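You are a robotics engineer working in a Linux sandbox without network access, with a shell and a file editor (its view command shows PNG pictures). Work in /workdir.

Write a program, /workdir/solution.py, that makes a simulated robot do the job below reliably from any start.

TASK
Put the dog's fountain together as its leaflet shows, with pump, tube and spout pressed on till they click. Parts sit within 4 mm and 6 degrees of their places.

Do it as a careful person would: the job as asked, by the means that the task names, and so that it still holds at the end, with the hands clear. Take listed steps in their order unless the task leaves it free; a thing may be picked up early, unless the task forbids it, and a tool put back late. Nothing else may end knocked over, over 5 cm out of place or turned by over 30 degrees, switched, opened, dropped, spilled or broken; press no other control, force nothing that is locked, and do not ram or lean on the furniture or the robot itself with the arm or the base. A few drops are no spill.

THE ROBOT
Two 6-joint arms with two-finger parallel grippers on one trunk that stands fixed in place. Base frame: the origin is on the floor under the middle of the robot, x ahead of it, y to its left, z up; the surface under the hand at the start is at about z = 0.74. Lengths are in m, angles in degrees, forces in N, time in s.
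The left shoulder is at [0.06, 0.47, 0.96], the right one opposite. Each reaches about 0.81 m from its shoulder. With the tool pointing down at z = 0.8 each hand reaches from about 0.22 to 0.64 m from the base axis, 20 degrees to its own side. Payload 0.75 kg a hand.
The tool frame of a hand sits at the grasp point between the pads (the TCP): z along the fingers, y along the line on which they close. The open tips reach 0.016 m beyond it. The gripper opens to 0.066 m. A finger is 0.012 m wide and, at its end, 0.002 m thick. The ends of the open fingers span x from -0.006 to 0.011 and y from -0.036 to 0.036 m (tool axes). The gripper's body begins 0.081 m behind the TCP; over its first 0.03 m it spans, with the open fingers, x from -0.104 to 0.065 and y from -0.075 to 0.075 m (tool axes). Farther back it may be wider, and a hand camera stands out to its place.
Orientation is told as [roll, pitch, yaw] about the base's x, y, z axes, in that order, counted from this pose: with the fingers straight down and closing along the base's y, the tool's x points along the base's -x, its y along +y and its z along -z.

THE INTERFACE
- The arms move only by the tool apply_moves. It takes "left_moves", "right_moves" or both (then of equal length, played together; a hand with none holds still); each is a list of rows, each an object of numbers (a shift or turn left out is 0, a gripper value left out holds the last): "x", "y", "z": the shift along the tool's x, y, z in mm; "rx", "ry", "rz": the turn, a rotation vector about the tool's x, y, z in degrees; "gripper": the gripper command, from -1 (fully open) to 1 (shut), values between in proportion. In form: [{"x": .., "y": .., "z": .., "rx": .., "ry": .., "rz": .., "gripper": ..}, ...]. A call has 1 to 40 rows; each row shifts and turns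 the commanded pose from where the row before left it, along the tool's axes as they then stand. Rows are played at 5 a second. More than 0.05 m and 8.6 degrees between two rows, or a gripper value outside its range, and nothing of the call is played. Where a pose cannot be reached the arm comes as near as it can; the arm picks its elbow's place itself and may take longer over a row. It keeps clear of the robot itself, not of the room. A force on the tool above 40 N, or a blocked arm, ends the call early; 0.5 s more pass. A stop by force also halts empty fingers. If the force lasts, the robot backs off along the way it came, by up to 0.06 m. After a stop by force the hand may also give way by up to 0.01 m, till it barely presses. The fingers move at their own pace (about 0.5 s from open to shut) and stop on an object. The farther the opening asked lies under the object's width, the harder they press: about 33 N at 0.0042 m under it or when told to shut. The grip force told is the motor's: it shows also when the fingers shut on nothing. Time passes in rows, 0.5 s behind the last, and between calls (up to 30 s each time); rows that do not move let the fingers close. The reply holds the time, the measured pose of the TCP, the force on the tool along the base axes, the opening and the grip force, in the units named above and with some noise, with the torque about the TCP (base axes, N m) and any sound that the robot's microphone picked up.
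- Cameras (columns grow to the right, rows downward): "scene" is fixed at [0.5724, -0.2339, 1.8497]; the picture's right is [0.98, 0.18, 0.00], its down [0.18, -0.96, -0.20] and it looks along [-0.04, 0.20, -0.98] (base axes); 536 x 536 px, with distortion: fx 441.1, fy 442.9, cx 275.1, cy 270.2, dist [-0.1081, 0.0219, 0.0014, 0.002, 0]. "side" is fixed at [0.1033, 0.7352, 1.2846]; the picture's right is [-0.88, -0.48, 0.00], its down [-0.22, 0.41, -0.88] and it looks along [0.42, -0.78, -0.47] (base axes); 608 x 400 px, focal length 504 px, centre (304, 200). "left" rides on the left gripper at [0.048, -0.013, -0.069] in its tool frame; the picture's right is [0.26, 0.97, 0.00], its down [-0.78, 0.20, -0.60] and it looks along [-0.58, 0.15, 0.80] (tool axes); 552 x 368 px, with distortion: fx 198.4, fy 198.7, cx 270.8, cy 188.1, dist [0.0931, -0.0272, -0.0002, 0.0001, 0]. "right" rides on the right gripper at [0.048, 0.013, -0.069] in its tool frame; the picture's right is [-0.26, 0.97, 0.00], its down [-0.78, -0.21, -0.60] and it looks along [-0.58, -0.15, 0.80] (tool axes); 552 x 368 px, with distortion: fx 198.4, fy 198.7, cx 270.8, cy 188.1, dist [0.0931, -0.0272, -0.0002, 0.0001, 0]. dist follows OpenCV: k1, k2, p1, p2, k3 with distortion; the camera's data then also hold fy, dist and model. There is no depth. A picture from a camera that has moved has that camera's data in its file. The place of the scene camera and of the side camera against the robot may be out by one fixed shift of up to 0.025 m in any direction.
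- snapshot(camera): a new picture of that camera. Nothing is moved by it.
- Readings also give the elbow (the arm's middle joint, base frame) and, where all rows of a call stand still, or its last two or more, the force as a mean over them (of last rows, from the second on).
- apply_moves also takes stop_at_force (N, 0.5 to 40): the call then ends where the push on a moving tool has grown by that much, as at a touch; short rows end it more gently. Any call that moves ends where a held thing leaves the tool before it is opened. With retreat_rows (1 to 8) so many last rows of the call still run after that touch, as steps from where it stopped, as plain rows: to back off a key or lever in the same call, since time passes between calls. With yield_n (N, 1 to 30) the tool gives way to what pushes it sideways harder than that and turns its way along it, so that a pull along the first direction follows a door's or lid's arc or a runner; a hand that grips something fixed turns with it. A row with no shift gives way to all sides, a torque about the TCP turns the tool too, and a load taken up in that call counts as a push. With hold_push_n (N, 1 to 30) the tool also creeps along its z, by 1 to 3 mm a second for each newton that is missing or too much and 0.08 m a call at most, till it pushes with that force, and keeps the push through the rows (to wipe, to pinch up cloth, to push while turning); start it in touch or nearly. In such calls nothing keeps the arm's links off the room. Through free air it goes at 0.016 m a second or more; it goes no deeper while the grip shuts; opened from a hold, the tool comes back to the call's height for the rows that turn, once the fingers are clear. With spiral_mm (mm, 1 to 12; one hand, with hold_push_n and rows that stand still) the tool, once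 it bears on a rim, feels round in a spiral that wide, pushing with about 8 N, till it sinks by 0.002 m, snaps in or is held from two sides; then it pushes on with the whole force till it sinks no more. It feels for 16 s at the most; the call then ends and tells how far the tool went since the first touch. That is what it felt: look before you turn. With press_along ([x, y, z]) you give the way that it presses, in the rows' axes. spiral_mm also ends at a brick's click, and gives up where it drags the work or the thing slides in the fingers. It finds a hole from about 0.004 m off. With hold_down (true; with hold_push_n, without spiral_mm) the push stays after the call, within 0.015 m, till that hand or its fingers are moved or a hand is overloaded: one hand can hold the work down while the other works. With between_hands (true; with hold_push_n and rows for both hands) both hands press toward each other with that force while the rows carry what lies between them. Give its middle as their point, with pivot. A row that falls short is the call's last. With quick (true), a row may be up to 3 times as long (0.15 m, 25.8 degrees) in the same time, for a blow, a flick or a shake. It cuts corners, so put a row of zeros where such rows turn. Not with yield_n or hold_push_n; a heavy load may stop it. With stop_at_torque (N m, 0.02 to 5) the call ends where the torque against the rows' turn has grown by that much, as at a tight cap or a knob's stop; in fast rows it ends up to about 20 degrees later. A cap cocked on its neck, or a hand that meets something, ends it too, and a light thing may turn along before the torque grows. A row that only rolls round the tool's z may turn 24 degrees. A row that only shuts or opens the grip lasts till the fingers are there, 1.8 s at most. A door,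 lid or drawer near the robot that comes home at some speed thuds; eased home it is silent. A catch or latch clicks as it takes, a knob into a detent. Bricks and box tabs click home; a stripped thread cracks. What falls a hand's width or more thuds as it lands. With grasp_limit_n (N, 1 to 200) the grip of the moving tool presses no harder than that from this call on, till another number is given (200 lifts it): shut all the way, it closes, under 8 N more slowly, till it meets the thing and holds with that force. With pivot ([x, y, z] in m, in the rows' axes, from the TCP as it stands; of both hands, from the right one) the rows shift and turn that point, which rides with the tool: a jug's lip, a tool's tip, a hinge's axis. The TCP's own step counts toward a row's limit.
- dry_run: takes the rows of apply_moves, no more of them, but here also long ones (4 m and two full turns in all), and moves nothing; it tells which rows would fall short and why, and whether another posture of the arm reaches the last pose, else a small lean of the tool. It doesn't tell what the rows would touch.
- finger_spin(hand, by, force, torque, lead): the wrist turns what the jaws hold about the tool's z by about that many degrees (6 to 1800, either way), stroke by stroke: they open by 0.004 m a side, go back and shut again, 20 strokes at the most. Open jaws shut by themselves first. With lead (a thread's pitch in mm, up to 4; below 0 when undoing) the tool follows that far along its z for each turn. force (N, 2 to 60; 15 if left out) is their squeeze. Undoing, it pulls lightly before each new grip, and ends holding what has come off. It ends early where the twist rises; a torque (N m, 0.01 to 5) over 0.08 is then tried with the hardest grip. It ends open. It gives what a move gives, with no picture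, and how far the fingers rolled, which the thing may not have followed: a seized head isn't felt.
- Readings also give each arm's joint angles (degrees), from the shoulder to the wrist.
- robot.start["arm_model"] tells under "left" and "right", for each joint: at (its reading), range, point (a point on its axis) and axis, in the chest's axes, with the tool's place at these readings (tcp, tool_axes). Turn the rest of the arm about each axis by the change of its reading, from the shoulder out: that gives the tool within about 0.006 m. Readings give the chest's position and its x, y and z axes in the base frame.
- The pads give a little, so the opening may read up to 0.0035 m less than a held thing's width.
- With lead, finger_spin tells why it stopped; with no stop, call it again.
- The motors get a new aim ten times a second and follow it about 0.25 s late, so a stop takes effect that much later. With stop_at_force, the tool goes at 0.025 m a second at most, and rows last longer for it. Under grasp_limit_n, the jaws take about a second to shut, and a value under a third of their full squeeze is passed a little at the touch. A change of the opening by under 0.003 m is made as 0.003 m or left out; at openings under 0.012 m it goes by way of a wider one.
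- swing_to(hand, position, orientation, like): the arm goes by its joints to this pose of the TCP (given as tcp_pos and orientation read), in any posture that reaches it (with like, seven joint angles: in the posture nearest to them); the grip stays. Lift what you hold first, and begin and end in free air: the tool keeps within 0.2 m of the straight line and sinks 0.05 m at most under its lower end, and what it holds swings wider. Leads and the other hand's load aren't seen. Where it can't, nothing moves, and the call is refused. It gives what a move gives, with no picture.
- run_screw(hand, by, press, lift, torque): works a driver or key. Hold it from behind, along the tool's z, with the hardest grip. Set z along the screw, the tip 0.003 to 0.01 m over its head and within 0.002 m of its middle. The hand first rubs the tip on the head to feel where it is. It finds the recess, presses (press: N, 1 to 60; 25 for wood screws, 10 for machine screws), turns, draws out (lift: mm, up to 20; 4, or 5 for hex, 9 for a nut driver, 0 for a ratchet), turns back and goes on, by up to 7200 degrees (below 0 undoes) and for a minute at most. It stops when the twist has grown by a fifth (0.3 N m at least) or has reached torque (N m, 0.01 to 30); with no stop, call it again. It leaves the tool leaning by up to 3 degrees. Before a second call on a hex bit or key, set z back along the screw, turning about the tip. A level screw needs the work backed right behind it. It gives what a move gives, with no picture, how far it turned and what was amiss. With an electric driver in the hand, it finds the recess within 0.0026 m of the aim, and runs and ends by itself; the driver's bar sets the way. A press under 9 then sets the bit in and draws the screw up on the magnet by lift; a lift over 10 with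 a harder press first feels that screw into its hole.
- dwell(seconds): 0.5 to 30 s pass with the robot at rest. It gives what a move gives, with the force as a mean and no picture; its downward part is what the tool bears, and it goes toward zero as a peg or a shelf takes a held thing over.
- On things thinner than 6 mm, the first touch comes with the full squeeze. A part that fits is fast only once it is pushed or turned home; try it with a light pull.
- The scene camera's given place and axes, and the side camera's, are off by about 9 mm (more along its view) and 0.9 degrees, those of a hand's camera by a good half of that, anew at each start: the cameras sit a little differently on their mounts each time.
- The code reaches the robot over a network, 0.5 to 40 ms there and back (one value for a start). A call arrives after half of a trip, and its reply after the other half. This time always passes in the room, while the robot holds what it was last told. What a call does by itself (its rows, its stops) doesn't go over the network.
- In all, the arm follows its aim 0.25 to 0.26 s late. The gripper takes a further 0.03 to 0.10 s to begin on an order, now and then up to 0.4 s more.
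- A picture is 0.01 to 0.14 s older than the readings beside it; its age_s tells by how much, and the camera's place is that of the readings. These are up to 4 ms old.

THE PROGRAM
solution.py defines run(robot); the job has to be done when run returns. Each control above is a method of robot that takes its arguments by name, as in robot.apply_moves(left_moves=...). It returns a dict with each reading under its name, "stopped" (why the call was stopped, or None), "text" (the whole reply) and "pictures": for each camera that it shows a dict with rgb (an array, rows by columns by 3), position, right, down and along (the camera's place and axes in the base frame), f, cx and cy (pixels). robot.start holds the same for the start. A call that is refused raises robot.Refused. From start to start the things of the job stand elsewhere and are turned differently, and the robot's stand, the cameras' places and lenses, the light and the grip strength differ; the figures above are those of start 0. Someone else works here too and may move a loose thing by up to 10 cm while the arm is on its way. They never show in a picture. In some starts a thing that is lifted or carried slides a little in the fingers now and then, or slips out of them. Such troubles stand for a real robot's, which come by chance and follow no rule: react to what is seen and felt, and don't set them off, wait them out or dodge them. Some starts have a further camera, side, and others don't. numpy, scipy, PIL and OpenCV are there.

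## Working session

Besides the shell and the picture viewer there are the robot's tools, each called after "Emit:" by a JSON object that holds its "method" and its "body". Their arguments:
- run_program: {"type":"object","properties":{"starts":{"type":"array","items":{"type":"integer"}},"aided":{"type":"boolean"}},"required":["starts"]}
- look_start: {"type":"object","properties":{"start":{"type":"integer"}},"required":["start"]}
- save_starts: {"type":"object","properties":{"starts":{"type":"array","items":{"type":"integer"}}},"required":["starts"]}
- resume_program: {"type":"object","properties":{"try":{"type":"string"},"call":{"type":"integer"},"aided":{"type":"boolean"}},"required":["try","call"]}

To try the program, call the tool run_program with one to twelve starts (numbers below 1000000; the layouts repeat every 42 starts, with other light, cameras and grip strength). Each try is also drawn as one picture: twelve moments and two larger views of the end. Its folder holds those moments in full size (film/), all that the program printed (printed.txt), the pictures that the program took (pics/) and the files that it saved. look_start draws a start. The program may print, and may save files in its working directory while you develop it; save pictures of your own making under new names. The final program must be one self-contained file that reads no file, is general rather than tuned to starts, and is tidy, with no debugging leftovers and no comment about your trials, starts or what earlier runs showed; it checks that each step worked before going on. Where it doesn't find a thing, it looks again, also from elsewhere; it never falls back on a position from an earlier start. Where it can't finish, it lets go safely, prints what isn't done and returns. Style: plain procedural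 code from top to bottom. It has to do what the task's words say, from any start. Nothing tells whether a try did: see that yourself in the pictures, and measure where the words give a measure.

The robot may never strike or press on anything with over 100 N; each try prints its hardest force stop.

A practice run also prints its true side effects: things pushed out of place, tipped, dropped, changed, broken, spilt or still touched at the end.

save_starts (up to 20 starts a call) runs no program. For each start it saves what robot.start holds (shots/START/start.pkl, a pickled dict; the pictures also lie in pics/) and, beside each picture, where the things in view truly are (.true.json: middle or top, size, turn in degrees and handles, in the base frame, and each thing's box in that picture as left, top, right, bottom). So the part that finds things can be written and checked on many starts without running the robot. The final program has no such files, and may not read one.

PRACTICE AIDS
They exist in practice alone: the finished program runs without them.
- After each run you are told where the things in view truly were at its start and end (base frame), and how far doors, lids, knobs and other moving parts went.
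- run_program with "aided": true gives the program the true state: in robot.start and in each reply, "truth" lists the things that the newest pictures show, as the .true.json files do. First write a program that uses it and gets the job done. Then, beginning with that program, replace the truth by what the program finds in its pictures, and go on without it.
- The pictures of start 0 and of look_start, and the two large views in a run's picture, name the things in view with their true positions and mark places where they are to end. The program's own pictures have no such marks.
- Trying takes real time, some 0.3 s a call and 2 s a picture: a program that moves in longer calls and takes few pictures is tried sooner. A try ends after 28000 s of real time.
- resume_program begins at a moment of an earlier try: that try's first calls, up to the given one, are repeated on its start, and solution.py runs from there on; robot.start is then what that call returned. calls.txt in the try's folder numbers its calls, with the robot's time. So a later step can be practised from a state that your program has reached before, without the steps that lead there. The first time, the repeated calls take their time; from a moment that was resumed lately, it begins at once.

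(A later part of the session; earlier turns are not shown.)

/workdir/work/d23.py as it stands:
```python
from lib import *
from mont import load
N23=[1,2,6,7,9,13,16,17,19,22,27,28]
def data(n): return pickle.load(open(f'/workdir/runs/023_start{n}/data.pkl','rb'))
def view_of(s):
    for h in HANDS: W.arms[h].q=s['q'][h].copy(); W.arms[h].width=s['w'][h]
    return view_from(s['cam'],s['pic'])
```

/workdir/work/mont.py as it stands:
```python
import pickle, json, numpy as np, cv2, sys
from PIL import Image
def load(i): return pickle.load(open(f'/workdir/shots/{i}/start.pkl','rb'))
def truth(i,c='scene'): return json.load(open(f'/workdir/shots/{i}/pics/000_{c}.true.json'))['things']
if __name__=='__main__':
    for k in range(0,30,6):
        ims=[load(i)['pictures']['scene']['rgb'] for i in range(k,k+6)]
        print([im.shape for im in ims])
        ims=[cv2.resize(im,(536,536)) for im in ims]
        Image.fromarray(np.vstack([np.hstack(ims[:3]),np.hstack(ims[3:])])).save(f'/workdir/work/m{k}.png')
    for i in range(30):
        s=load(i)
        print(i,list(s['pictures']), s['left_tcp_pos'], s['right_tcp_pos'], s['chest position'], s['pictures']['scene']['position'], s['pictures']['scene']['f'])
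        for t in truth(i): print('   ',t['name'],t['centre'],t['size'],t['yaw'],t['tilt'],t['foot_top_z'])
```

```bash
cd /workdir/work && cat dbg.py lib.py brief.py tfall.py ed.py show.py
```

```text
# dev wrapper: logs and records everything; never part of the final program
import lib
from lib import *
import functools, traceback
G=lib.__dict__
LOG=open('log.txt','w'); S=SimpleNamespace(n=0,shots=[],truth=None,depth=0,t=0,cur=None)
def out(*a): print(f'{S.n:4d}','  '*S.depth+' '.join(str(x) for x in a),file=LOG,flush=True)
class Proxy:
    def __init__(s,r): s.r=r; s.start=r.start; s.Refused=r.Refused
    def __getattr__(s,k):
        f=getattr(s.r,k)
        def g(**kw):
            o=f(**kw); S.n+=1; S.t=o.get('time_s',S.t)
            if o.get('stopped'):
                S.truth=o.get('truth'); out('!!',o['stopped'][:70],'w',o.get('left_gripper_width'),o.get('right_gripper_width'),f't={S.t}',*[tr(n) for n,s in W.parts.items() if s.base in HANDS])
            for l in o['text'].splitlines():
                if l.startswith('heard'): out('**',l)
            S.truth=o.get('truth')
            if k=='snapshot':
                S.truth=o.get('truth'); c=kw['camera']
                S.cur=dict(n=S.n,cam=c,pic=o['pictures'][c],truth=S.truth,fits=[]); S.shots.append(S.cur)
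            return o
        return g
def wrapf(name,pre=None,post=None,nest=True):
    f=G[name]
    def g(*a,**k):
        if pre: out(name,pre(*a,**k))
        S.depth+=nest
        try: r=f(*a,**k)
        finally: S.depth-=nest
        if post: 
            t=post(r,*a,**k)
            if t is not None: out(name,t)
        return r
    G[name]=g
def lean_of(g): return np.arctan2(-g[2,0],-g[2,2])/DEG
def mm(v): return np.round(np.array(v)*1000,1)
def tr(name):
    if not S.truth: return ''
    B=[t for t in S.truth if 'basin' in t['name']]; r=''
    for t in S.truth:
        if true_pose(t)[0]==kind_of(name):
            if B and name!='basin' and np.hypot(*(np.array(t['centre'])-B[0]['centre'])[:2])<.09:
                d=about_z(-B[0]['yaw']*DEG)[:2,:2]@(np.array(t['centre'])-B[0]['centre'])[:2]
                r+=f" T{mm(d)} z{(t['foot_top_z'][0]-.75)*1000:.0f} t{t['tilt']:.0f}"+(f" y{wrap(t['yaw']-B[0]['yaw'],180):.0f}" if name in('tray','plate') else '')
            elif name in W.parts and np.hypot(*(np.array(t['centre'])-place_of(name)[:3,3])[:2])<.05: r+=f" T{mm(t['centre'])} t{t['tilt']:.0f}"
    return r
def p_sight(r,view,name,*a):
    if r: S.cur['fits'].append((name,r.pose,r.share,r.matched,r.surprise,shown_edges(view,name,r.pose)))
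def p_look(r,hand,*wanted,**k):
    S.cur.update(q={h:W.arms[h].q.copy() for h in HANDS},w={h:W.arms[h].width for h in HANDS},tag=' '.join(wanted),mount=mount(hand),places={n:place_of(n) for n in W.parts},eye=tool_pose(hand)@mount(hand))
    t=f'#{len(S.shots)-1} {hand[0]} {"ok" if r else "MISSING"} '
    for name,pose,sh,m,su,_ in S.cur['fits']:
        if name in wanted or su>25:
            t+=f' {name[:4]}:{sh:.2f}/{m:.0f}/{su:.0f}'
            if name in wanted and name in W.parts: t+=str(mm((S.cur['eye']@pose)[:3,3]-place_of(name)[:3,3]))
        else: t+=' '+name[:2]
    for n in wanted:
        if n in W.parts and W.parts[n].base=='basin': t+=f' | off{mm(W.parts[n].pose[:3,3])} t{tilt_of(W.parts[n].pose)/DEG:.1f}'
        if n in W.parts and W.parts[n].base in HANDS: t+=f' | in{mm(apply(inverse(W.parts[n].pose),PINCH))} t{tilt_of(place_of(n))/DEG:.1f}'
        t+=tr(n)
    return t
def miss(hand,goal,point): return mm(apply(tool_pose(hand),point)-apply(goal,point))
wrapf('sight',post=p_sight,nest=False); wrapf('look',post=p_look,nest=False)
wrapf('find',post=lambda r,v,n,h=(): f'{n} {v.camera} '+(f'{r.share:.2f} {mm(place_of(n)[:3,3])} t{tilt_of(place_of(n))/DEG:.0f}'+tr(n) if r else 'NONE') if W.done or len(S.shots)>1 or not r else None)
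wrapf('advance',pre=lambda n:f'{n} t={S.t:.0f} cpu={time.process_time():.0f}')
wrapf('pick_up',pre=lambda h,n,g:f'{h} {n} lean {lean_of(g):.0f} at {mm(place_of(n)[:3,3])}',post=lambda r,h,n,g:f'w={W.arms[h].width*1000:.1f}')
wrapf('set_down',pre=lambda h,n,s=():f'{h} {n} {s and mm(s[0][:3,3])}')
wrapf('shift_basin',pre=lambda p:f'{p.hand} {mm(place_of("basin")[:2,3])} -> {mm(p.target[:2,3])} r{gap_between(p.target,place_of("basin"))[1]/DEG:.0f}',post=lambda r,p:f'missed by {np.array(gap_between(p.target,place_of("basin")))/[MM,DEG]}')
wrapf('insert',pre=lambda h,n,s:f'{h} {n} d={distance_from(h,place_of("basin")[:3,3]):.3f}')
wrapf('settle',post=lambda r,h,g,p,*a:None if r and len(a)<3 else f'{r} {miss(h,g,p)} yaw {yaw_of(tool_pose(h)@inverse(g))/DEG:.1f} ang {gap_between(g,tool_pose(h))[1]/DEG:.1f}'+(tr(held_by(h)) if held_by(h) else ''))
wrapf('sweep',pre=lambda n,v:n); wrapf('regroup',pre=lambda:[round(W.arms[h].width*1000,1) for h in HANDS])
wrapf('look_for_wedge',post=lambda r,h:f'>> wedge {tilt_of(place_of("ring"))/DEG:.0f}'+tr('ring') if r else 'no'+tr('ring'))
wrapf('sink',post=lambda r,h,g,p,f:None if f>0 and r<f+.002 else f'{miss(h,g,p)} F{W.arms[h].force}')
wrapf('press_home',post=lambda r,h,n,s,c:f'{r} {miss(h,aim(n,s),W.parts[n].pose[:3,3])} F{W.arms[h].force} cmd {S.force}')
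_bd=G['bear_down']; S.force=0
def bd(h,g,p,f): S.force=f; return _bd(h,g,p,f)
G['bear_down']=bd
_sj=G['set_jaws']
def sj(h,w,**k):
    _sj(h,w,**k)
    if held_by(h)=='ring' and w>0: out('jaws',round(W.arms[h].width*1000,1),tr('ring'))
G['set_jaws']=sj
S.plays=[]; S.wanted=None
_play=G['play']
def play_(h,commands,rest=0):
    a=W.arms[h]; f=sys._getframe(1); rec=dict(n=S.n,h=h,q0=a.q.copy(),c0=a.command.copy(),cs=np.array(commands),by=f.f_code.co_name,up=f.f_back.f_code.co_name,load=held_by(h),t0=S.t,trim=a.trim.copy(),fw=a.forward.copy())
    if rec['by']=='nudge': rec.update(wanted=f.f_locals['wanted'].copy(),lift=f.f_locals['lift'],free=f.f_locals['free'],miss=f.f_locals['miss'].copy())
    try: return _play(h,commands,rest)
    finally: rec.update(q1=a.q.copy(),F=a.force.copy(),t1=S.t); S.plays.append(rec)
G['play']=play_
def checkpoint():
    pickle.dump({k:v for k,v in vars(W).items() if k not in('robot','view')},open(f'ck_{S.n}.pkl','wb'))
_adv=G['advance']
def adv(n): checkpoint(); return _adv(n)
G['advance']=adv
_tk=G['take_readings']
def _print(*a): out('>>',*a); print(*a)
G['print']=_print
def run(robot):
    t0=time.time()
    try:
        if os.path.exists('/workdir/work/hook.py'): exec(open('/workdir/work/hook.py').read(),globals())
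        if robot.start.get('time_s',1)>0:
            f=open('/workdir/work/resume.txt').read().strip(); vars(W).update(pickle.load(open('/workdir/runs/'+f,'rb'))); S.n=int(f.split('_')[-1][:-4]); W.robot=Proxy(robot); G['build']()
        else: G['run'](Proxy(robot))
    except Exception: out(traceback.format_exc()); raise
    finally:
        out(f'end t={S.t:.0f} real={time.time()-t0:.0f} cpu={time.process_time():.0f}'); pickle.dump(S.shots,open('data.pkl','wb')); pickle.dump(S.plays,open('plays.pkl','wb'))
# dev: load production sources into this namespace
import sys, pickle, glob, time, os
sys.path.insert(0,'/workdir/work')
for _f in sorted(glob.glob('/workdir/work/src/p*.py')): exec(compile(open(_f).read(),_f,'exec'))
np.set_printoptions(precision=1,suppress=True,linewidth=200)
from sheet import sheet
W=world
TRUE={'basin':'basin','pump':'pump','ring':'ring','tube':'tube','tray':'tray','filter':'carbon','plate':'plate','cap':'cap','board':'board'}
def true_pose(t):
    k=[k for k,v in TRUE.items() if v in t['name']]
    if not k: return None,None
    k=k[0]; p=np.array(t['centre'],float); p[2]=t['foot_top_z'][0] if k!='board' else .75
    if t['tilt'] and k!='board': p[2]=t['centre'][2]-SHAPES[k].height/2
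    yaw=t['yaw']*DEG if SHAPES[k].core.any() else 0
    if k=='board': yaw=wrap(yaw+np.pi/2,np.pi)
    return k,pose_of(p,about_z(yaw))
def draw(view,items,z=2,gamma=.7):
    im=cv2.resize((255*(view.rgb/255.).clip(0,1)**gamma).astype(np.uint8),None,fx=z,fy=z,interpolation=cv2.INTER_CUBIC)
    for edges,pose,col in items:
        if not len(edges): continue
        px,n,_=trace(view,edges,pose); off,clear=nearest_edges(view,px,n,edges[:,3],2); cov=view.covered[pixel_indices(view,px)]
        for (u,v),o,c,h in zip((px+.5)*z-.5,off,clear,cov):
            if not h: cv2.circle(im,(int(u*16),int(v*16)),int(7+4*z),col or ((0,255,0) if c>.5 and abs(o)<.8 else (255,0,0)),-1,cv2.LINE_AA,4)
    return im
def around(view,im,name,pose,z,size=235):
    f=SHAPES[kind_of(name)]; V=apply(pose,[0,0,f.height/2]); u,v=project(view,V)*z; r=int(z*view.focal[0]*(max(f.half.max(),f.height/2)*1.25+.008)/np.linalg.norm(V))
    return cv2.resize(cv2.getRectSubPix(im,(2*r,2*r),(float(u),float(v))),(size,size),interpolation=cv2.INTER_AREA)
# brief.py RUN [lines] : one-line-per-event digest of the logs
import sys,glob,re
for f in sorted(glob.glob(f'/workdir/runs/{sys.argv[1]}*/log.txt'),key=lambda s:int(s.split('start')[1].split('/')[0])):
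    L=open(f).read().splitlines(); ev=[]; cur=''
    for l in L:
        if re.search(r'>>|MISSING|settle False|\*\* heard: (?!snap)|Error|Traceback',l) or '!!' in l and 'row 1 ' not in l: ev.append(re.sub(r'\s+',' ',l)[:170])
    seq=' '.join((re.search(r'(shift_basin|set_down|insert) (l|r)\w+ (\w+)?',l) or [0,'','',''])[1][:2]+':'+(re.search(r'(shift_basin|set_down|insert) (l|r)\w+ (\w+)?',l)[3] or '')[:3] for l in L if re.search(r'(shift_basin|set_down|insert) (l|r)',l))
    print('==',f.split('/')[3],L[-1].strip(),'|',seq.replace('in:',''))
    for e in ev[:int(sys.argv[2]) if len(sys.argv)>2 else 8]: print('   ',e)
# offline: can a fallen part be planned back into its seat?
from tplan import *
rng=np.random.default_rng(int(sys.argv[3]) if len(sys.argv)>3 else 0)
name=sys.argv[1]; kind=kind_of(name)
for n,tilt in eval(sys.argv[2]):
    setup(n); X.txt=''
    for o in ORDER[:ORDER.index(name)]: do(o)
    src=place_of(name)[:3,3].copy(); B=place_of('basin'); base=dict(W.parts); done=list(W.done); bp=B.copy()
    for trial in range(3):
        W.parts=dict(base); W.done=list(done); W.parts['basin'].pose=bp
        for _ in range(200):
            s=rng.uniform(0,1); p=src*(1-s)+s*B[:3,3]+np.r_[rng.normal(0,.025,2),0]; p[2]=floor_under(name,p[None,:2])[0]
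            P=lying(kind,p,tilt*DEG,rng.uniform(0,6.28)); pts=apply(P,SHAPES[kind].hull*[1,1,.96]+[0,0,.0005])+[0,0,.002]
            if all(distance_to(kind_of(o),apply(inverse(place_of(o)),np.linspace(pts,pts.mean(0),4))).min()>0 for o in W.parts if o not in(name,'board')): break
        new_stay(name,P,doubt(1,1,1,1)); t0=time.time(); X.txt=f'{n} t{tilt} {cm(P)} {"IN" if over_basin(name) else ""}'; do(name); print(X.txt,f'{time.time()-t0:.0f}s',flush=True)
def sub(f,*pairs):
    import glob
    p=glob.glob(f'/workdir/work/src/{f}*.py')[0] if len(f)<=3 else '/workdir/work/'+f
    s=open(p).read()
    for a,b in zip(pairs[::2],pairs[1::2]):
        assert s.count(a)==1,(f,s.count(a),a[:70])
        s=s.replace(a,b)
    open(p,'w').write(s)
def fn(f,name,new):
    "replace a whole top-level function"
    import glob,re
    p=glob.glob(f'/workdir/work/src/{f}*.py')[0]; s=open(p).read()
    m=re.search(r'^def '+name+r'\(.*?(?=^\S|\Z)',s,re.S|re.M); assert m,name
    s=s[:m.start()]+(new.strip('\n')+'\n\n\n' if new.strip() else '')+s[m.end():]
    open(p,'w').write(s.rstrip('\n')+'\n')
# usage: show.py RUN:idx,idx RUN:idx ... [cols] [zoom=1] ; draws the fits of logged pictures into a.png
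from lib import *
def show(items,cols=3,size=(460,306),crop=None,fits=True):
    ims=[];lab=[]
    for run,idx in items:
        D=pickle.load(open(glob.glob(f'/workdir/runs/{run}')[0]+'/data.pkl','rb'))
        for i in idx:
            d=D[i]; W.arms={h:SimpleNamespace(q=np.zeros(6),width=d.get('w',{}).get(h,.066),mount=d.get('mount',np.eye(4)),error=np.zeros(15)) for h in HANDS}
            v=view_from(d['cam'] if 'mount' in d else 'scene',d['pic'])
            im=draw(v,[(f[5],f[1],None) for f in d['fits']] if fits else [],2)
            if crop: im=im[2*crop[1]:2*crop[3],2*crop[0]:2*crop[2]]
            ims.append(im); lab.append(f"{run[-7:]} #{i} {d.get('tag','')}")
    sheet(ims,'/workdir/work/a.png',cols,lab,size)
if __name__=='__main__':
    items=[(a.split(':')[0],eval('['+a.split(':')[1]+']')) for a in sys.argv[1:] if ':' in a]
    kw=eval('dict('+','.join(a for a in sys.argv[1:] if '=' in a)+')'); show(items,**kw)
```

```bash
cd /workdir/work && export OMP_NUM_THREADS=1 OPENBLAS_NUM_THREADS=1 && cat tplan.py && (timeout 500 python3 tfall.py cap "[(0,180),(27,180),(5,90),(3,53)]" > o1.txt 2>&1 &) ; timeout 500 python3 tfall.py "first filter" "[(0,90),(27,90),(5,15),(3,50)]" > o2.txt 2>&1; sleep 5; cat o1.txt o2.txt
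```

```text
# offline: runs the real fetch() with the robot's actions replaced by teleports
from d23 import *
import lib
from mont import truth
G=lib.__dict__
def setup(n):
    s=load(n); start_knowledge(s); k2=0
    T=[true_pose(t) for t in truth(n)]
    v=view_from('scene',s['pictures']['scene']); find_board(v)
    for k,P in T:
        if k and k!='board':
            if k=='filter': k=('first filter','second filter')[k2]; k2+=1
            new_stay(k,P,doubt(1,1,1,1))
    missing=[p for p in PARTS if p not in W.parts]
    for m in missing: new_stay(m,pose_of([.34,{'ring':-.2,'cap':-.28,'tube':-.12,'pump':.1}.get(m,.2),.75]),doubt(1,1,1,1))
    new_stay('peg',place_of('tube'),doubt(1,1,1,1))
    return missing
def lean_of(g): return np.arctan2(-g[2,0],-g[2,2])/DEG
X=SimpleNamespace(txt='')
def cm(P): return (P[:2,3]*100).round().astype(int).tolist()
def shift(p): X.txt+=f" >{p.hand[0]}{cm(p.target)}r{gap_between(p.target,place_of('basin'))[1]/DEG:.0f}"; W.parts['basin'].pose=p.target
def pick(h,n,g): X.got=(h,n,g)
def down(h,n,s): X.txt+=f' REL:{n[:2]}{h[0]}{lean_of(X.got[2]):.0f}{cm(s[0])}t{tilt_of(s[0])/DEG:.0f}'; W.parts[n].pose=s[0]; X.got=None
G.update(shift_basin=shift,pick_up=pick,set_down=down,take_turn=lambda h:0,travel=lambda *a:0,look_at_fountain=lambda h:0)
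def do(name):
    for i in range(10):
        X.got=None
        try: fetch(name)
        except Trouble: break
        if X.got:
            p=plan_fitting(name,place_of(name)); X.txt+=f' {name[:2]}:{p.hand[0]}{lean_of(p.grasp):.0f}/{p.cost:.0f}'
            new_stay(name,inverse(place_of("basin"))@p.target,doubt(1,1,1,1),"basin"); W.done.append(name); return True
    X.txt+=f' {name[:2]}:FAIL'; new_stay(name,FITTINGS[kind_of(name)].seats[0],doubt(1,1,1,1),'basin'); W.done.append(name)
if __name__=='__main__':
  for n in eval(sys.argv[1]):
    t0=time.time(); m=setup(n); X.txt=f'{n}{"?" if m else ""} B{cm(place_of("basin"))}'
    for name in ORDER: do(name)
    print(X.txt,f'{time.time()-t0:.0f}s',flush=True)
0 t180 [44, -9] IN REL:car130[41, -22]t75 REL:car-40[43, -28]t0 ca:r15/1 15s
0 t180 [44, -8] IN REL:car130[41, -22]t75 REL:car-40[43, -28]t0 ca:r15/1 15s
0 t180 [47, -28]  REL:car-130[45, -31]t90 REL:car65[49, -28]t15 ca:r15/1 23s
0 t90 [48, 29]  REL:fil-40[44, 33]t0 fi:l5/3 3s
0 t90 [45, 5] IN REL:fil50[46, 22]t0 fi:l5/3 1s
0 t90 [46, 26]  REL:fil50[49, 30]t0 fi:l5/3 2s
27 t90 [50, 16]  REL:fil55[47, 28]t0 fi:l-0/2 2s
27 t90 [52, 15]  REL:fil55[55, 28]t0 fi:l-0/2 2s
27 t90 [51, 22]  REL:fil-45[49, 26]t0 fi:l-0/2 2s
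5 t15 [38, 29]  fi:l-5/1 5s
5 t15 [33, 24]  fi:l5/1 5s
5 t15 [34, 26]  fi:l5/1 6s
3 t50 [32, 30]  REL:fil15[38, 34]t0 fi:l-0/2 7s
3 t50 [36, 32]  REL:fil20[46, 34]t0 fi:l-0/2 10s
3 t50 [37, 21]  REL:fil55[44, 28]t0 fi:l-0/2 4s
```

```bash
cd /workdir/work && export OMP_NUM_THREADS=1 OPENBLAS_NUM_THREADS=1 && timeout 400 python3 tfall.py ring "[(0,90),(27,20),(5,50)]" > o2.txt 2>&1; sleep 100; cat o1.txt o2.txt
```

```text
0 t180 [44, -9] IN REL:car130[41, -22]t75 REL:car-40[43, -28]t0 ca:r15/1 15s
0 t180 [44, -8] IN REL:car130[41, -22]t75 REL:car-40[43, -28]t0 ca:r15/1 15s
0 t180 [47, -28]  REL:car-130[45, -31]t90 REL:car65[49, -28]t15 ca:r15/1 23s
27 t180 [40, -16]  REL:car-135[41, -26]t90 REL:car70[44, -29]t15 ca:r10/1 19s
27 t180 [39, -30]  REL:car-125[39, -30]t75 REL:car-40[39, -34]t0 ca:r10/0 17s
27 t180 [38, -18]  REL:car-125[39, -24]t75 REL:car-40[43, -28]t0 ca:r10/0 16s
5 t90 [54, -10]  REL:car85[48, -13]t30 ca:r15/1 5s
5 t90 [39, -3] IN REL:cal50[36, -18]t0 ca:r10/0 2s
5 t90 [45, -8]  REL:car85[46, -16]t30 ca:r15/1 5s
3 t53 [25, -2]  REL:car30[43, -7]t0 ca:r20/1 6s
3 t53 [31, 1]  REL:cal-40[43, 26]t0 ca:l-0/0 3s
3 t53 [29, -2]  REL:car-35[35, -15]t0 ca:r20/1 4s
0 t90 [47, -16] IN REL:rir85[41, -38]t30 ri:r15/5 4s
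0 t90 [38, -20]  REL:rir-60[36, -36]t15 ri:r-0/4 4s
0 t90 [37, -19]  REL:rir80[41, -38]t30 ri:r15/5 4s
27 t20 [46, -24]  ri:r10/3 2s
27 t20 [42, -7] IN ri:FAIL 68s
27 t20 [43, -18]  ri:r10/5 2s
5 t50 [40, 1] IN REL:ril65[40, 23]t15 ri:l-5/3 4s
5 t50 [37, -8]  ri:FAIL 77s
5 t50 [39, -11]  REL:rir15[35, -20]t0 ri:r10/3 5s
```

Emit:
{"method": "run_program", "body": {"starts": [17,25,27,28,29,0,2,8], "aided": true}}

```text
start 17: the program ran to its end; ended at 757 s after 666 calls; force stops 0; side effects: none; picture: runs/040_start17/film.png
truly, at the start (base frame, m): fountain basin middle [0.555, -0.079, 0.787], turned 106.0 degrees; foam ring middle [0.286, -0.272, 0.761], turned 51.0 degrees; filter tray middle [0.552, 0.192, 0.762], turned 43.0 degrees; carbon filter middle [0.326, 0.25, 0.757], turned -111.0 degrees; carbon filter middle [0.376, 0.136, 0.757], turned -53.0 degrees; drinking plate middle [0.536, -0.398, 0.762], turned -159.0 degrees; water pump middle [0.356, 0.007, 0.77], turned -179.0 degrees; riser tube middle [0.325, -0.199, 0.788], turned -90.0 degrees; spout cap middle [0.268, -0.391, 0.763], turned -50.0 degrees; beige work board middle [0.425, -0.114, 0.749], turned -90.0 degrees
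truly, at the end (base frame, m): fountain basin middle [0.351, -0.027, 0.787], turned 76.0 degrees; foam ring middle [0.351, -0.027, 0.772], turned 6.0 degrees; filter tray middle [0.352, -0.028, 0.808], turned 76.0 degrees; carbon filter middle [0.366, 0.026, 0.807], turned -56.0 degrees; carbon filter middle [0.339, -0.082, 0.807], turned -78.0 degrees; drinking plate middle [0.35, -0.028, 0.83], turned -104.0 degrees; water pump middle [0.351, -0.027, 0.776], turned 137.0 degrees; riser tube middle [0.351, -0.027, 0.824], turned -133.0 degrees; spout cap middle [0.351, -0.027, 0.864], turned -63.0 degrees; folded blue shorts middle [0.412, 0.595, 0.764], turned -89.0 degrees; folded grey shorts middle [0.404, 0.592, 0.748], turned -91.0 degrees
Trouble: dropped.
Trouble: dropped.
The fountain is put together.

start 25: the program ran to its end; ended at 763 s after 607 calls; force stops 0; side effects: none; picture: runs/040_start25/film.png
truly, at the start (base frame, m): fountain basin middle [0.604, -0.083, 0.787], turned 172.0 degrees; foam ring middle [0.379, -0.078, 0.761], turned -100.0 degrees; filter tray middle [0.569, 0.296, 0.762], turned -147.0 degrees; carbon filter middle [0.378, 0.347, 0.757], turned -15.0 degrees; carbon filter middle [0.523, 0.083, 0.757], turned -136.0 degrees; drinking plate middle [0.581, -0.364, 0.762], turned 154.0 degrees; water pump middle [0.407, 0.111, 0.77], turned -82.0 degrees; riser tube middle [0.377, -0.14, 0.788], turned -88.0 degrees; spout cap middle [0.354, -0.327, 0.763], turned -178.0 degrees; beige work board middle [0.474, -0.051, 0.749], turned -88.0 degrees
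truly, at the end (base frame, m): fountain basin middle [0.356, 0.062, 0.787], turned 132.0 degrees; foam ring middle [0.356, 0.062, 0.772], turned -149.0 degrees; filter tray middle [0.356, 0.061, 0.808], turned 132.0 degrees; carbon filter middle [0.394, 0.018, 0.807], turned -83.0 degrees; carbon filter middle [0.32, 0.102, 0.807], turned 15.0 degrees; drinking plate middle [0.357, 0.062, 0.83], turned 132.0 degrees; water pump middle [0.356, 0.062, 0.776], turned -134.0 degrees; riser tube middle [0.356, 0.062, 0.824], turned -129.0 degrees; spout cap middle [0.356, 0.062, 0.864], turned -126.0 degrees; folded blue shorts middle [0.462, 0.695, 0.764], turned -89.0 degrees; folded grey shorts middle [0.454, 0.692, 0.748], turned -91.0 degrees
Trouble: dropped.
Trouble: dropped.
The fountain is put together.

start 27: the program ran to its end; ended at 3448 s after 1042 calls; force stops 0; side effects: fountain spout on the floor; picture: runs/040_start27/film.png
truly, at the start (base frame, m): fountain basin middle [0.587, -0.099, 0.787], turned 5.0 degrees; foam ring middle [0.425, -0.27, 0.761], turned 152.0 degrees; filter tray middle [0.608, 0.119, 0.762], turned 12.0 degrees; carbon filter middle [0.579, 0.288, 0.757], turned 56.0 degrees; carbon filter middle [0.423, 0.172, 0.757], turned 68.0 degrees; drinking plate middle [0.566, -0.331, 0.762], turned -93.0 degrees; water pump middle [0.463, 0.307, 0.77], turned -176.0 degrees; riser tube middle [0.402, -0.151, 0.788], turned -93.0 degrees; spout cap middle [0.377, -0.359, 0.763], turned -115.0 degrees; beige work board middle [0.506, -0.071, 0.749], turned -93.0 degrees
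truly, at the end (base frame, m): fountain basin middle [0.376, -0.017, 0.787], turned -27.0 degrees; foam ring middle [0.375, -0.018, 0.772], turned 10.0 degrees; filter tray middle [0.377, -0.018, 0.808], turned -27.0 degrees; carbon filter middle [0.327, 0.007, 0.807], turned 20.0 degrees; carbon filter middle [0.426, -0.044, 0.807], turned 47.0 degrees; drinking plate middle [0.377, -0.018, 0.83], turned -27.0 degrees; water pump middle [0.376, -0.017, 0.776], turned 150.0 degrees; riser tube middle [0.376, -0.017, 0.824], turned -94.0 degrees; spout cap middle [-0.607, -0.359, 0.014], turned -23.0 degrees; folded blue shorts middle [0.462, 0.645, 0.764], turned -89.0 degrees; folded grey shorts middle [0.454, 0.642, 0.748], turned -91.0 degrees
truly, parts that move: laundry light switch turns from -7 (shut) to 7 (open) degrees: 7 at the start, 7 to 7 on the way, 7 at the end
Trouble: dropped.
Trouble: dropped.
Trouble: the cap is not in sight.
Trouble: the cap is not in sight.
Trouble: the cap is not in sight.
Trouble: the cap is not in sight.
Trouble: the cap is not in sight.
Trouble: the cap is not in sight.
Trouble: the cap is not in sight.
Trouble: the cap is not in sight.
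Trouble: the cap is not in sight.
Not fitted: cap.

start 28: the program ran to its end; ended at 660 s after 321 calls; force stops 0; side effects: none; picture: runs/040_start28/film.png
truly, at the start (base frame, m): fountain basin middle [0.559, -0.016, 0.787], turned -3.0 degrees; foam ring middle [0.344, -0.281, 0.761], turned 35.0 degrees; filter tray middle [0.566, 0.3, 0.762], turned 96.0 degrees; carbon filter middle [0.377, 0.323, 0.757], turned -14.0 degrees; carbon filter middle [0.364, 0.14, 0.757], turned 163.0 degrees; drinking plate middle [0.593, -0.266, 0.762], turned 16.0 degrees; water pump middle [0.396, 0.061, 0.77], turned -40.0 degrees; riser tube middle [0.379, -0.132, 0.788], turned -90.0 degrees; spout cap middle [0.404, -0.191, 0.763], turned 54.0 degrees; beige work board middle [0.479, -0.046, 0.749], turned -90.0 degrees
truly, at the end (base frame, m): fountain basin middle [0.477, -0.054, 0.787], turned -24.0 degrees; foam ring middle [0.476, -0.054, 0.772], turned 37.0 degrees; filter tray middle [0.566, 0.3, 0.762], turned 96.0 degrees; carbon filter middle [0.377, 0.323, 0.757], turned -15.0 degrees; carbon filter middle [0.364, 0.14, 0.757], turned 163.0 degrees; drinking plate middle [0.593, -0.266, 0.762], turned 16.0 degrees; water pump middle [0.477, -0.054, 0.776], turned -24.0 degrees; riser tube middle [0.535, -0.071, 0.763], turned 118.0 degrees; spout cap middle [0.404, -0.192, 0.763], turned 54.0 degrees; folded blue shorts middle [0.462, 0.645, 0.764], turned -89.0 degrees; folded grey shorts middle [0.454, 0.642, 0.748], turned -91.0 degrees
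Trouble: the ring has slipped in the fingers.
Trouble: dropped.
Trouble: there is no way to bring the tube to its seat.
Trouble: there is no way to bring the tube to its seat.
Trouble: there is no way to bring the tube to its seat.
Trouble: there is no way to bring the tube to its seat.
Trouble: there is no way to bring the tube to its seat.
Trouble: there is no way to bring the tube to its seat.
Trouble: there is no way to bring the tube to its seat.
Trouble: there is no way to bring the tube to its seat.
Trouble: there is no way to bring the tube to its seat.
Not fitted: tube, tray, first filter, second filter, plate, cap.

start 29: the program ran to its end; ended at 726 s after 602 calls; force stops 0; side effects: none; picture: runs/040_start29/film.png
truly, at the start (base frame, m): fountain basin middle [0.525, -0.06, 0.787], turned -166.0 degrees; foam ring middle [0.307, -0.044, 0.761], turned -93.0 degrees; filter tray middle [0.552, 0.206, 0.762], turned -141.0 degrees; carbon filter middle [0.374, 0.284, 0.757], turned -94.0 degrees; carbon filter middle [0.367, 0.184, 0.757], turned -94.0 degrees; drinking plate middle [0.526, -0.278, 0.762], turned -169.0 degrees; water pump middle [0.363, 0.089, 0.77], turned -115.0 degrees; riser tube middle [0.346, -0.11, 0.788], turned -94.0 degrees; spout cap middle [0.314, -0.182, 0.763], turned 47.0 degrees; beige work board middle [0.452, -0.032, 0.749], turned -94.0 degrees
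truly, at the end (base frame, m): fountain basin middle [0.421, 0.008, 0.787], turned -140.0 degrees; foam ring middle [0.421, 0.009, 0.772], turned -72.0 degrees; filter tray middle [0.422, 0.007, 0.808], turned -140.0 degrees; carbon filter middle [0.465, 0.042, 0.807], turned 59.0 degrees; carbon filter middle [0.379, -0.03, 0.807], turned -145.0 degrees; drinking plate middle [0.421, 0.009, 0.83], turned -139.0 degrees; water pump middle [0.421, 0.008, 0.776], turned -80.0 degrees; riser tube middle [0.421, 0.008, 0.824], turned -84.0 degrees; spout cap middle [0.421, 0.008, 0.864], turned 47.0 degrees; folded blue shorts middle [0.412, 0.695, 0.764], turned -89.0 degrees; folded grey shorts middle [0.404, 0.692, 0.748], turned -91.0 degrees
Trouble: dropped.
Trouble: the tray is not where it was.
Trouble: dropped.
The fountain is put together.

start 0: the program ran to its end; ended at 931 s after 715 calls; force stops 0; side effects: none; picture: runs/040_start0/film.png
truly, at the start (base frame, m): fountain basin middle [0.563, -0.058, 0.787], turned -107.0 degrees; foam ring middle [0.33, -0.198, 0.761], turned 147.0 degrees; filter tray middle [0.608, 0.203, 0.762], turned 133.0 degrees; carbon filter middle [0.443, 0.308, 0.757], turned -114.0 degrees; carbon filter middle [0.383, 0.138, 0.757], turned -155.0 degrees; drinking plate middle [0.609, -0.341, 0.762], turned -114.0 degrees; water pump middle [0.388, 0.044, 0.77], turned -92.0 degrees; riser tube middle [0.381, -0.131, 0.788], turned -92.0 degrees; spout cap middle [0.435, -0.269, 0.763], turned 14.0 degrees; beige work board middle [0.484, -0.05, 0.749], turned -92.0 degrees
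truly, at the end (base frame, m): fountain basin middle [0.446, -0.023, 0.787], turned -74.0 degrees; foam ring middle [0.447, -0.022, 0.772], turned 159.0 degrees; filter tray middle [0.446, -0.025, 0.808], turned 105.0 degrees; carbon filter middle [0.432, 0.029, 0.807], turned -142.0 degrees; carbon filter middle [0.462, -0.079, 0.807], turned -69.0 degrees; drinking plate middle [0.447, -0.023, 0.83], turned -74.0 degrees; water pump middle [0.446, -0.023, 0.776], turned -55.0 degrees; riser tube middle [0.446, -0.023, 0.824], turned 143.0 degrees; spout cap middle [0.446, -0.023, 0.864], turned -107.0 degrees; folded blue shorts middle [0.462, 0.645, 0.764], turned -89.0 degrees; folded grey shorts middle [0.454, 0.642, 0.748], turned -91.0 degrees
truly, parts that move: laundry light switch turns from -7 (shut) to 7 (open) degrees: 7 at the start, 7 to 7 on the way, 7 at the end
Trouble: dropped.
Trouble: dropped.
The fountain is put together.

start 2: the program ran to its end; ended at 677 s after 304 calls; force stops 0; side effects: none; picture: runs/040_start2/film.png
truly, at the start (base frame, m): fountain basin middle [0.637, -0.204, 0.787], turned 109.0 degrees; foam ring middle [0.373, -0.387, 0.761], turned 24.0 degrees; filter tray middle [0.642, 0.173, 0.762], turned 29.0 degrees; carbon filter middle [0.545, 0.002, 0.757], turned -64.0 degrees; carbon filter middle [0.464, 0.141, 0.757], turned 141.0 degrees; drinking plate middle [0.611, -0.484, 0.762], turned 99.0 degrees; water pump middle [0.427, -0.033, 0.77], turned 149.0 degrees; riser tube middle [0.428, -0.231, 0.788], turned -95.0 degrees; spout cap middle [0.367, -0.21, 0.763], turned -107.0 degrees; beige work board middle [0.535, -0.155, 0.749], turned -95.0 degrees
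truly, at the end (base frame, m): fountain basin middle [0.584, -0.218, 0.787], turned 107.0 degrees; foam ring middle [0.585, -0.217, 0.772], turned 30.0 degrees; filter tray middle [0.642, 0.173, 0.762], turned 29.0 degrees; carbon filter middle [0.545, 0.002, 0.757], turned -64.0 degrees; carbon filter middle [0.464, 0.141, 0.757], turned 141.0 degrees; drinking plate middle [0.611, -0.484, 0.762], turned 99.0 degrees; water pump middle [0.584, -0.218, 0.776], turned 124.0 degrees; riser tube middle [0.542, -0.205, 0.763], turned 150.0 degrees; spout cap middle [0.367, -0.21, 0.763], turned -107.0 degrees; folded blue shorts middle [0.512, 0.595, 0.764], turned -89.0 degrees; folded grey shorts middle [0.504, 0.592, 0.748], turned -91.0 degrees
Trouble: dropped.
Trouble: there is no way to bring the tube to its seat.
Trouble: there is no way to bring the tube to its seat.
Trouble: there is no way to bring the tube to its seat.
Trouble: there is no way to bring the tube to its seat.
Trouble: there is no way to bring the tube to its seat.
Trouble: there is no way to bring the tube to its seat.
Trouble: there is no way to bring the tube to its seat.
Trouble: there is no way to bring the tube to its seat.
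Trouble: there is no way to bring the tube to its seat.
Not fitted: tube, tray, first filter, second filter, plate, cap.

start 8: the program ran to its end; ended at 1464 s after 654 calls; force stops 0; side effects: none; picture: runs/040_start8/film.png
truly, at the start (base frame, m): fountain basin middle [0.554, -0.013, 0.787], turned -10.0 degrees; foam ring middle [0.378, 0.075, 0.761], turned 28.0 degrees; filter tray middle [0.574, 0.325, 0.762], turned 76.0 degrees; carbon filter middle [0.357, 0.346, 0.757], turned -128.0 degrees; carbon filter middle [0.435, 0.195, 0.757], turned 71.0 degrees; drinking plate middle [0.531, -0.323, 0.762], turned 89.0 degrees; water pump middle [0.43, 0.342, 0.77], turned 1.0 degrees; riser tube middle [0.377, -0.097, 0.788], turned -89.0 degrees; spout cap middle [0.39, -0.168, 0.763], turned 136.0 degrees; beige work board middle [0.476, -0.01, 0.749], turned -89.0 degrees
truly, at the end (base frame, m): fountain basin middle [0.51, 0.061, 0.787], turned -9.0 degrees; foam ring middle [0.51, 0.062, 0.772], turned 51.0 degrees; filter tray middle [0.574, 0.325, 0.762], turned 76.0 degrees; carbon filter middle [0.356, 0.346, 0.757], turned -128.0 degrees; carbon filter middle [0.435, 0.195, 0.757], turned 71.0 degrees; drinking plate middle [0.531, -0.323, 0.762], turned 89.0 degrees; water pump middle [0.51, 0.061, 0.776], turned 4.0 degrees; riser tube middle [0.45, 0.01, 0.763], turned 83.0 degrees; spout cap middle [0.39, -0.168, 0.763], turned 136.0 degrees; folded blue shorts middle [0.412, 0.745, 0.764], turned -89.0 degrees; folded grey shorts middle [0.404, 0.742, 0.748], turned -91.0 degrees
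truly, parts that move: laundry light switch turns from -7 (shut) to 7 (open) degrees: 7 at the start, 7 to 7 on the way, 7 at the end
Trouble: dropped.
Trouble: the fingers did not get hold of the tube.
Trouble: the tube is not where it was.
Trouble: the fingers did not get hold of the tube.
Trouble: the fingers did not get hold of the tube.
Trouble: the fingers did not get hold of the tube.
Trouble: the fingers did not get hold of the tube.
Trouble: the fingers did not get hold of the tube.
Trouble: there is no way to bring the tube to its seat.
Trouble: there is no way to bring the tube to its seat.
Not fitted: tube, tray, first filter, second filter, plate, cap.
```

```bash
cd /workdir/work && python3 brief.py 040 14
```

```text
== 040_start0 715 end t=931 real=1226 cpu=135 | sh: pum rin se:tub se:tub tub sh: tra fir sec pla se:cap se:cap cap
     146 !! stopped in row 2 (right hand): the held thing left the tool; the comma w 0.0661 0.05 t=194.1 T[-2.5 1.3] z32 t5
     194 >> DROP tube u=0.64 [ 465. -113.7 849.8] [([462.0, -152.0, 763.0], 90)]
     194 >> Trouble: dropped.
     206 look #37 r MISSING ba ri tr pu se tube:0.59/36/1[-0.4 0.3 -1.9] fi T[ 49.9 -26.6] z3 t90
     471 look #77 l MISSING tr ba fi pl tu | in[ 0.4 0.3 12.3] t0.4 T[-55.1 0.2] z50 t0 T[382. 140. 900.] t0
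     510 look #85 r MISSING | in[-0.4 0.4 22.9] t1.0 T[ 610. -343. 901.] t1
     527 settle False [ 0.2 -0.8 0.2] yaw 0.0 ang 0.5 T[1.2 0.7] z116 t0 y0
     576 ** heard: thud
     578 >> DROP cap u=0.34 [ 454.6 -178.5 900.7] [([504.0, -149.0, 763.0], 180)]
     578 >> Trouble: dropped.
     715 >> The fountain is put together.
== 040_start2 304 end t=676 real=1029 cpu=326 | sh: pum rin
     161 look_for_wedge >> wedge 33 T[-3. 7.2] z10 t35
     214 >> DROP tube u=0.93 [ 570.9 -227.4 855.9] [([542.0, -205.0, 763.0], 90)]
     214 >> Trouble: dropped.
     223 look #37 r MISSING ba pl tr ri pu se fi T[24.7 36.4] z3 t90
     226 look #38 r MISSING ba ri tr pu se tube:0.48/27/10[7.7 5. 0.8] fi T[24.7 36.4] z3 t90
     232 look #40 r MISSING ba ri tr pu se ca fi T[24.7 36.4] z3 t90
     235 look #41 r MISSING ba pl ri pu T[24.7 36.4] z3 t90
     238 look #42 r MISSING ba pl ri pu T[24.7 36.4] z3 t90
     248 look #45 l MISSING tr fi se T[24.7 36.4] z3 t90
     251 look #46 l MISSING tr ba fi se pl ri ca pu T[24.7 36.4] z3 t90
     254 look #47 l MISSING tr ba fi se T[24.7 36.4] z3 t90
     264 look #50 r MISSING ba ri pu ca se fi T[24.7 36.4] z3 t90
     267 >> Trouble: there is no way to bring the tube to its seat.
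     272 >> Trouble: there is no way to bring the tube to its seat.
== 040_start8 654 end t=1464 real=2150 cpu=669 | sh: pum rin
     44 look #12 l MISSING ba tr pl
     47 look #13 l MISSING ba tr
     167 !! stopped in row 2 (left hand): the held thing left the tool; the comman w 0.0506 0.0659 t=245.6 T[1. 0.2] z31 t3
     169 !! stopped in row 2 (left hand): the held thing left the tool; the comman w 0.0502 0.0659 t=247.7 T[ 3.3 -1.5] z30 t7
     188 look_for_wedge >> wedge 43 T[ -0.8 -14.3] z1 t43
     245 >> DROP tube u=0.86 [501.7 55.7 854. ] [([450.0, 21.0, 763.0], 90)]
     245 >> Trouble: dropped.
     254 look #44 l MISSING tr ba ri T[-56.6 -51.5] z3 t90
     257 look #45 l MISSING ba tr T[-56.6 -51.5] z3 t90
     263 look #47 l MISSING ba tr ri se fi tube:0.60/43/79[-23.1 15.1 36.1] tube:0.65/49/27[ 11.1 -43. -1.5] T[-56.6 -51.5] z3 t90
     266 look #48 l MISSING tr ba se ri pl pu ca T[-56.6 -51.5] z3 t90
     297 settle False [3. 1.4 2.8] yaw 0.4 ang 8.6
     299 >> Trouble: the fingers did not get hold of the tube.
     309 look #53 l MISSING tr ba ri T[-57.4 -51.5] z3 t90
== 040_start17 666 end t=757 real=970 cpu=42 | sh: pum rin tub sh: tra fir sec pla cap
     95 ** heard: thud
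     97 >> DROP pump u=-0.09 [349.9 8.6 855.1] [([358.0, 12.0, 770.0], 0)]
     97 >> Trouble: dropped.
     201 settle False [-0.8 -0.1 1.3] yaw 0.3 ang 0.3 T[ 2.2 -3.6] z15 t1
     280 look_for_wedge >> wedge 15 T[ 0.5 -2.2] z15 t17
     462 >> DROP first filter u=0.70 [349.6 90.5 894.8] [([316.0, 164.0, 757.0], 0), ([376.0, 136.0, 757.0], 0)]
     462 >> Trouble: dropped.
     666 >> The fountain is put together.
== 040_start25 607 end t=763 real=987 cpu=66 | sh: se:pum pum rin tub sh: tra fir sec pla cap
     88 >> DROP pump u=0.63 [490.9 -52.5 852.7] [([501.0, 38.0, 770.0], 90)]
     88 >> Trouble: dropped.
     97 look #19 l MISSING tr ba fi pl ri tu T[501. 38. 770.] t90
     100 look #20 l MISSING ba tr fi T[501. 38. 770.] t90
     425 >> DROP first filter u=0.64 [443.1 32. 891.8] [([378.0, 347.0, 757.0], 0), ([409.0, 58.0, 810.0], 174)]
     425 >> Trouble: dropped.
     607 >> The fountain is put together.
== 040_start27 1042 end t=3448 real=5162 cpu=2140 | sh: pum rin tub tra fir sec pla
     134 >> DROP ring u=0.69 [396.4 -88.2 861.4] [([411.0, -50.0, 770.0], 175)]
     134 >> Trouble: dropped.
     146 look #27 r MISSING ba tr ring:0.51/51/15[-5.5 -5.2 9.1] pu se T[ 46.2 -13.5] z5 t175
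     149 look #28 r MISSING ba tr pl ring:0.46/40/10[-3.9 -5.4 5.5] pu se ca tu T[ 46.2 -13.5] z5 t175
     152 look #29 r MISSING ba pl tr ring:0.55/46/7[-3.3 -3.8 3.6] pu tu fi T[ 46.2 -13.5] z5 t175
     410 settle False [ 0.4 -0.8 -0.1] yaw -0.1 ang 0.3 T[-54.6 -0.9] z50 t0 T[59.1 -3.6] z54 t4
     440 settle False [ 0. -0.3 0.6] yaw 0.1 ang 0.5 T[-54.6 -0.9] z50 t0 T[56.4 -2.7] z56 t5
     489 look #75 r MISSING | in[-0. 0.2 23. ] t0.6 T[ 564. -331. 901.] t0
     549 ** heard: thud
     550 >> DROP cap u=0.98 [377. -15.9 905.5] [([-607.0, -359.0, 14.0], 180)]
     550 >> Trouble: dropped.
     605 >> Trouble: the cap is not in sight.
     659 >> Trouble: the cap is not in sight.
     713 >> Trouble: the cap is not in sight.
== 040_start28 321 end t=660 real=973 cpu=274 | sh: pum rin
     118 !! stopped in row 5 (right hand): the held thing left the tool; the comma w 0.0572 0.05 t=164.9 T[ 345. -279. 761.] t0
     122 look #23 r MISSING pl ba tu | in[ 0.8 0.4 15.9] t2.1 T[ 345. -279. 761.] t0
     122 >> Trouble: the ring has slipped in the fingers.
     217 >> DROP tube u=1.00 [485. -53.3 841.4] [([535.0, -71.0, 763.0], 90)]
     217 >> Trouble: dropped.
     229 look #40 r MISSING pl ba ri tr ca pu fi se T[59.9 8.1] z3 t90
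     232 look #41 r MISSING ba pl ca T[59.9 8.1] z3 t90
     235 >> Trouble: there is no way to bring the tube to its seat.
     243 look #44 r MISSING pl ba ri tr ca pu fi se T[59.9 8.1] z3 t90
     246 look #45 r MISSING ba pl ca T[59.9 8.1] z3 t90
     249 >> Trouble: there is no way to bring the tube to its seat.
     257 look #48 r MISSING pl ba ri tr ca pu fi se T[59.9 8.1] z3 t90
     260 look #49 r MISSING ba pl ca T[59.9 8.1] z3 t90
     263 >> Trouble: there is no way to bring the tube to its seat.
== 040_start29 602 end t=726 real=926 cpu=61 | sh: se:pum pum rin tub sh: tra fir sec pla cap
     91 ** heard: thud
     93 >> DROP pump u=0.45 [427.7 4.3 854.2] [([431.0, 7.0, 770.0], 0)]
     93 >> Trouble: dropped.
     308 look #52 l MISSING 
     308 >> Trouble: the tray is not where it was.
     401 >> DROP first filter u=0.76 [444.4 103.3 891.2] [([456.0, 39.0, 811.0], 172), ([367.0, 184.0, 757.0], 0)]
     401 >> Trouble: dropped.
     533 settle False [-0.5 -0.2 -3.7] yaw 0.0 ang 0.9 T[ 0.8 -0.6] z111 t1 y0
     602 >> The fountain is put together.
```

```bash
cd /workdir/work && sed -n '/DROP tube/,$p' ../runs/040_start8/log.txt | cut -c1-190 | head -60; export OMP_NUM_THREADS=1; python3 show.py 040_start8:49,50,51 040_start28:39,40,42 cols=3
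```

```text
 245   >> DROP tube u=0.86 [501.7  55.7 854. ] [([450.0, 21.0, 763.0], 90)]
 245 >> Trouble: dropped.
 245 regroup [0.0, 65.9]
 248 advance tube t=333 cpu=43
 251   find tube scene 0.48 [626.2 223.5 750. ] t0 T[-56.6 -51.5] z3 t90
 254   look #44 l MISSING  tr ba ri T[-56.6 -51.5] z3 t90
 257   look #45 l MISSING  ba tr T[-56.6 -51.5] z3 t90
 257   sweep tube
 260     find tube left 0.68 [686.1  81.4 780. ] t48 T[-56.6 -51.5] z3 t90
 263   look #47 l MISSING  ba tr ri se fi tube:0.60/43/79[-23.1  15.1  36.1] tube:0.65/49/27[ 11.1 -43.   -1.5] T[-56.6 -51.5] z3 t90
 266   look #48 l MISSING  tr ba se ri pl pu ca T[-56.6 -51.5] z3 t90
 269   look #49 l ok  ba tr se ri tube:0.66/48/7[-8.4  5.3  9.9] T[-56.6 -51.5] z3 t90
 269   pick_up left tube lean -5 at [684.9  82.  780.9]
 273     look #50 l ok  ba pl tube:0.67/48/3[ 0.2 -0.3 -0.1] T[-56.6 -51.5] z3 t90
 278     look #51 l ok  ba pl tube:0.70/50/3[ 3.7 -4.5 -3.5] T[-56.6 -51.5] z3 t90
 285     sink [4.4 0.7 4.6] F[-6.8  4.1  9.6]
 297     settle False [3.  1.4 2.8] yaw 0.4 ang 8.6
 299 >> Trouble: the fingers did not get hold of the tube.
 299 regroup [25.8, 65.9]
 302 advance tube t=418 cpu=70
 306   find tube scene 0.50 [626.1 224.8 750. ] t0 T[-57.4 -51.5] z3 t90
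 309   look #53 l MISSING  tr ba ri T[-57.4 -51.5] z3 t90
 312   look #54 l MISSING  ba tr T[-57.4 -51.5] z3 t90
 312   sweep tube
 315     find tube left 0.68 [680.   91.2 787.8] t55 T[-57.4 -51.5] z3 t90
 318   look #56 l MISSING  ba tr se fi tube:0.59/44/31[ 17.  -45.7  -7. ] T[-57.4 -51.5] z3 t90
 321   look #57 l MISSING  tr basi:0.94/114/31 se ri pl ca T[-57.4 -51.5] z3 t90
 324   look #58 l MISSING  basi:0.77/54/28 tr se tube:0.50/38/7[  8.6 -19.3 -16.3] T[-57.4 -51.5] z3 t90
 324   sweep tube
 327     find tube left NONE
 330     find tube left NONE
 333     find tube left 0.77 [727.9  66.6 736.1] t55 T[-57.4 -51.5] z3 t90
 336   look #62 l MISSING  ba tr ri se fi tube:0.48/21/5[10.   1.9 11.2] T[-57.4 -51.5] z3 t90
 339   look #63 l MISSING  ba ri se pl ca T[-57.4 -51.5] z3 t90
 342   look #64 l MISSING  ba tr se ri tube:0.60/32/5[10.3  6.  -3.7] T[-57.4 -51.5] z3 t90
 342   sweep tube
 345     find tube left 0.69 [595.6 235.2 757.5] t101 T[-57.4 -51.5] z3 t90
 348   look #66 l MISSING  tr fi tube:0.47/14/3[  7.3   6.9 -15.7] T[-57.4 -51.5] z3 t90
 351   look #67 l MISSING  tr ba se ri pl pu ca T[-57.4 -51.5] z3 t90
 354   look #68 l MISSING  tr ba se ri pu tube:0.49/12/1[ 3.9  3.8 -8.9] T[-57.4 -51.5] z3 t90
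 354   sweep tube
 357     find tube left NONE
 360     find tube left 0.75 [536.2 142.2 764.3] t90 T[-57.4 -51.5] z3 t90
 363   look #71 l MISSING  ba tr ri se fi T[-57.4 -51.5] z3 t90
 366   look #72 l ok  ba ri se pl tube:0.76/24/0[-0.1 -0.1  0. ] ca T[-57.4 -51.5] z3 t90
 366   pick_up left tube lean 95 at [536.3 142.1 764.3]
 371     look #73 l MISSING  ba tr ri pu T[-57.4 -51.5] z3 t90
 371 >> Trouble: the tube is not where it was.
 371 regroup [25.9, 65.9]
 374 advance tube t=657 cpu=214
 380   look #75 l MISSING  ba tr ri se fi tube:0.66/32/16[-1.4  4.1  5.3] T[-57.4 -51.5] z3 t90
 383   look #76 l ok  ba ri se pl tube:0.70/22/0[-0.8  0.1 -0.1] ca T[-57.4 -51.5] z3 t90
 383   pick_up left tube lean 95 at [536.  142.2 764.3]
 388     look #77 l ok  ba tr ri pu tube:0.47/25/6[-0.2  0.8 -1.1] T[-57.4 -51.5] z3 t90
 401     look #78 l ok  ba tr ri pu tube:0.67/22/7[-0.9 -1.5  0.3] T[-57.4 -51.5] z3 t90
 415 >> Trouble: the fingers did not get hold of the tube.
 415 regroup [25.9, 65.9]
 418 advance tube t=736 cpu=246
 424   look #80 l MISSING  ba tr ri se fi tube:0.46/26/1[-8.1  4.2  0.3] T[-55.  -54.2] z3 t90
 427   look #81 l ok  ba ri se pl tube:0.71/24/1[-0.1 -0.4  0.3] ca T[-55.  -54.2] z3 t90
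```

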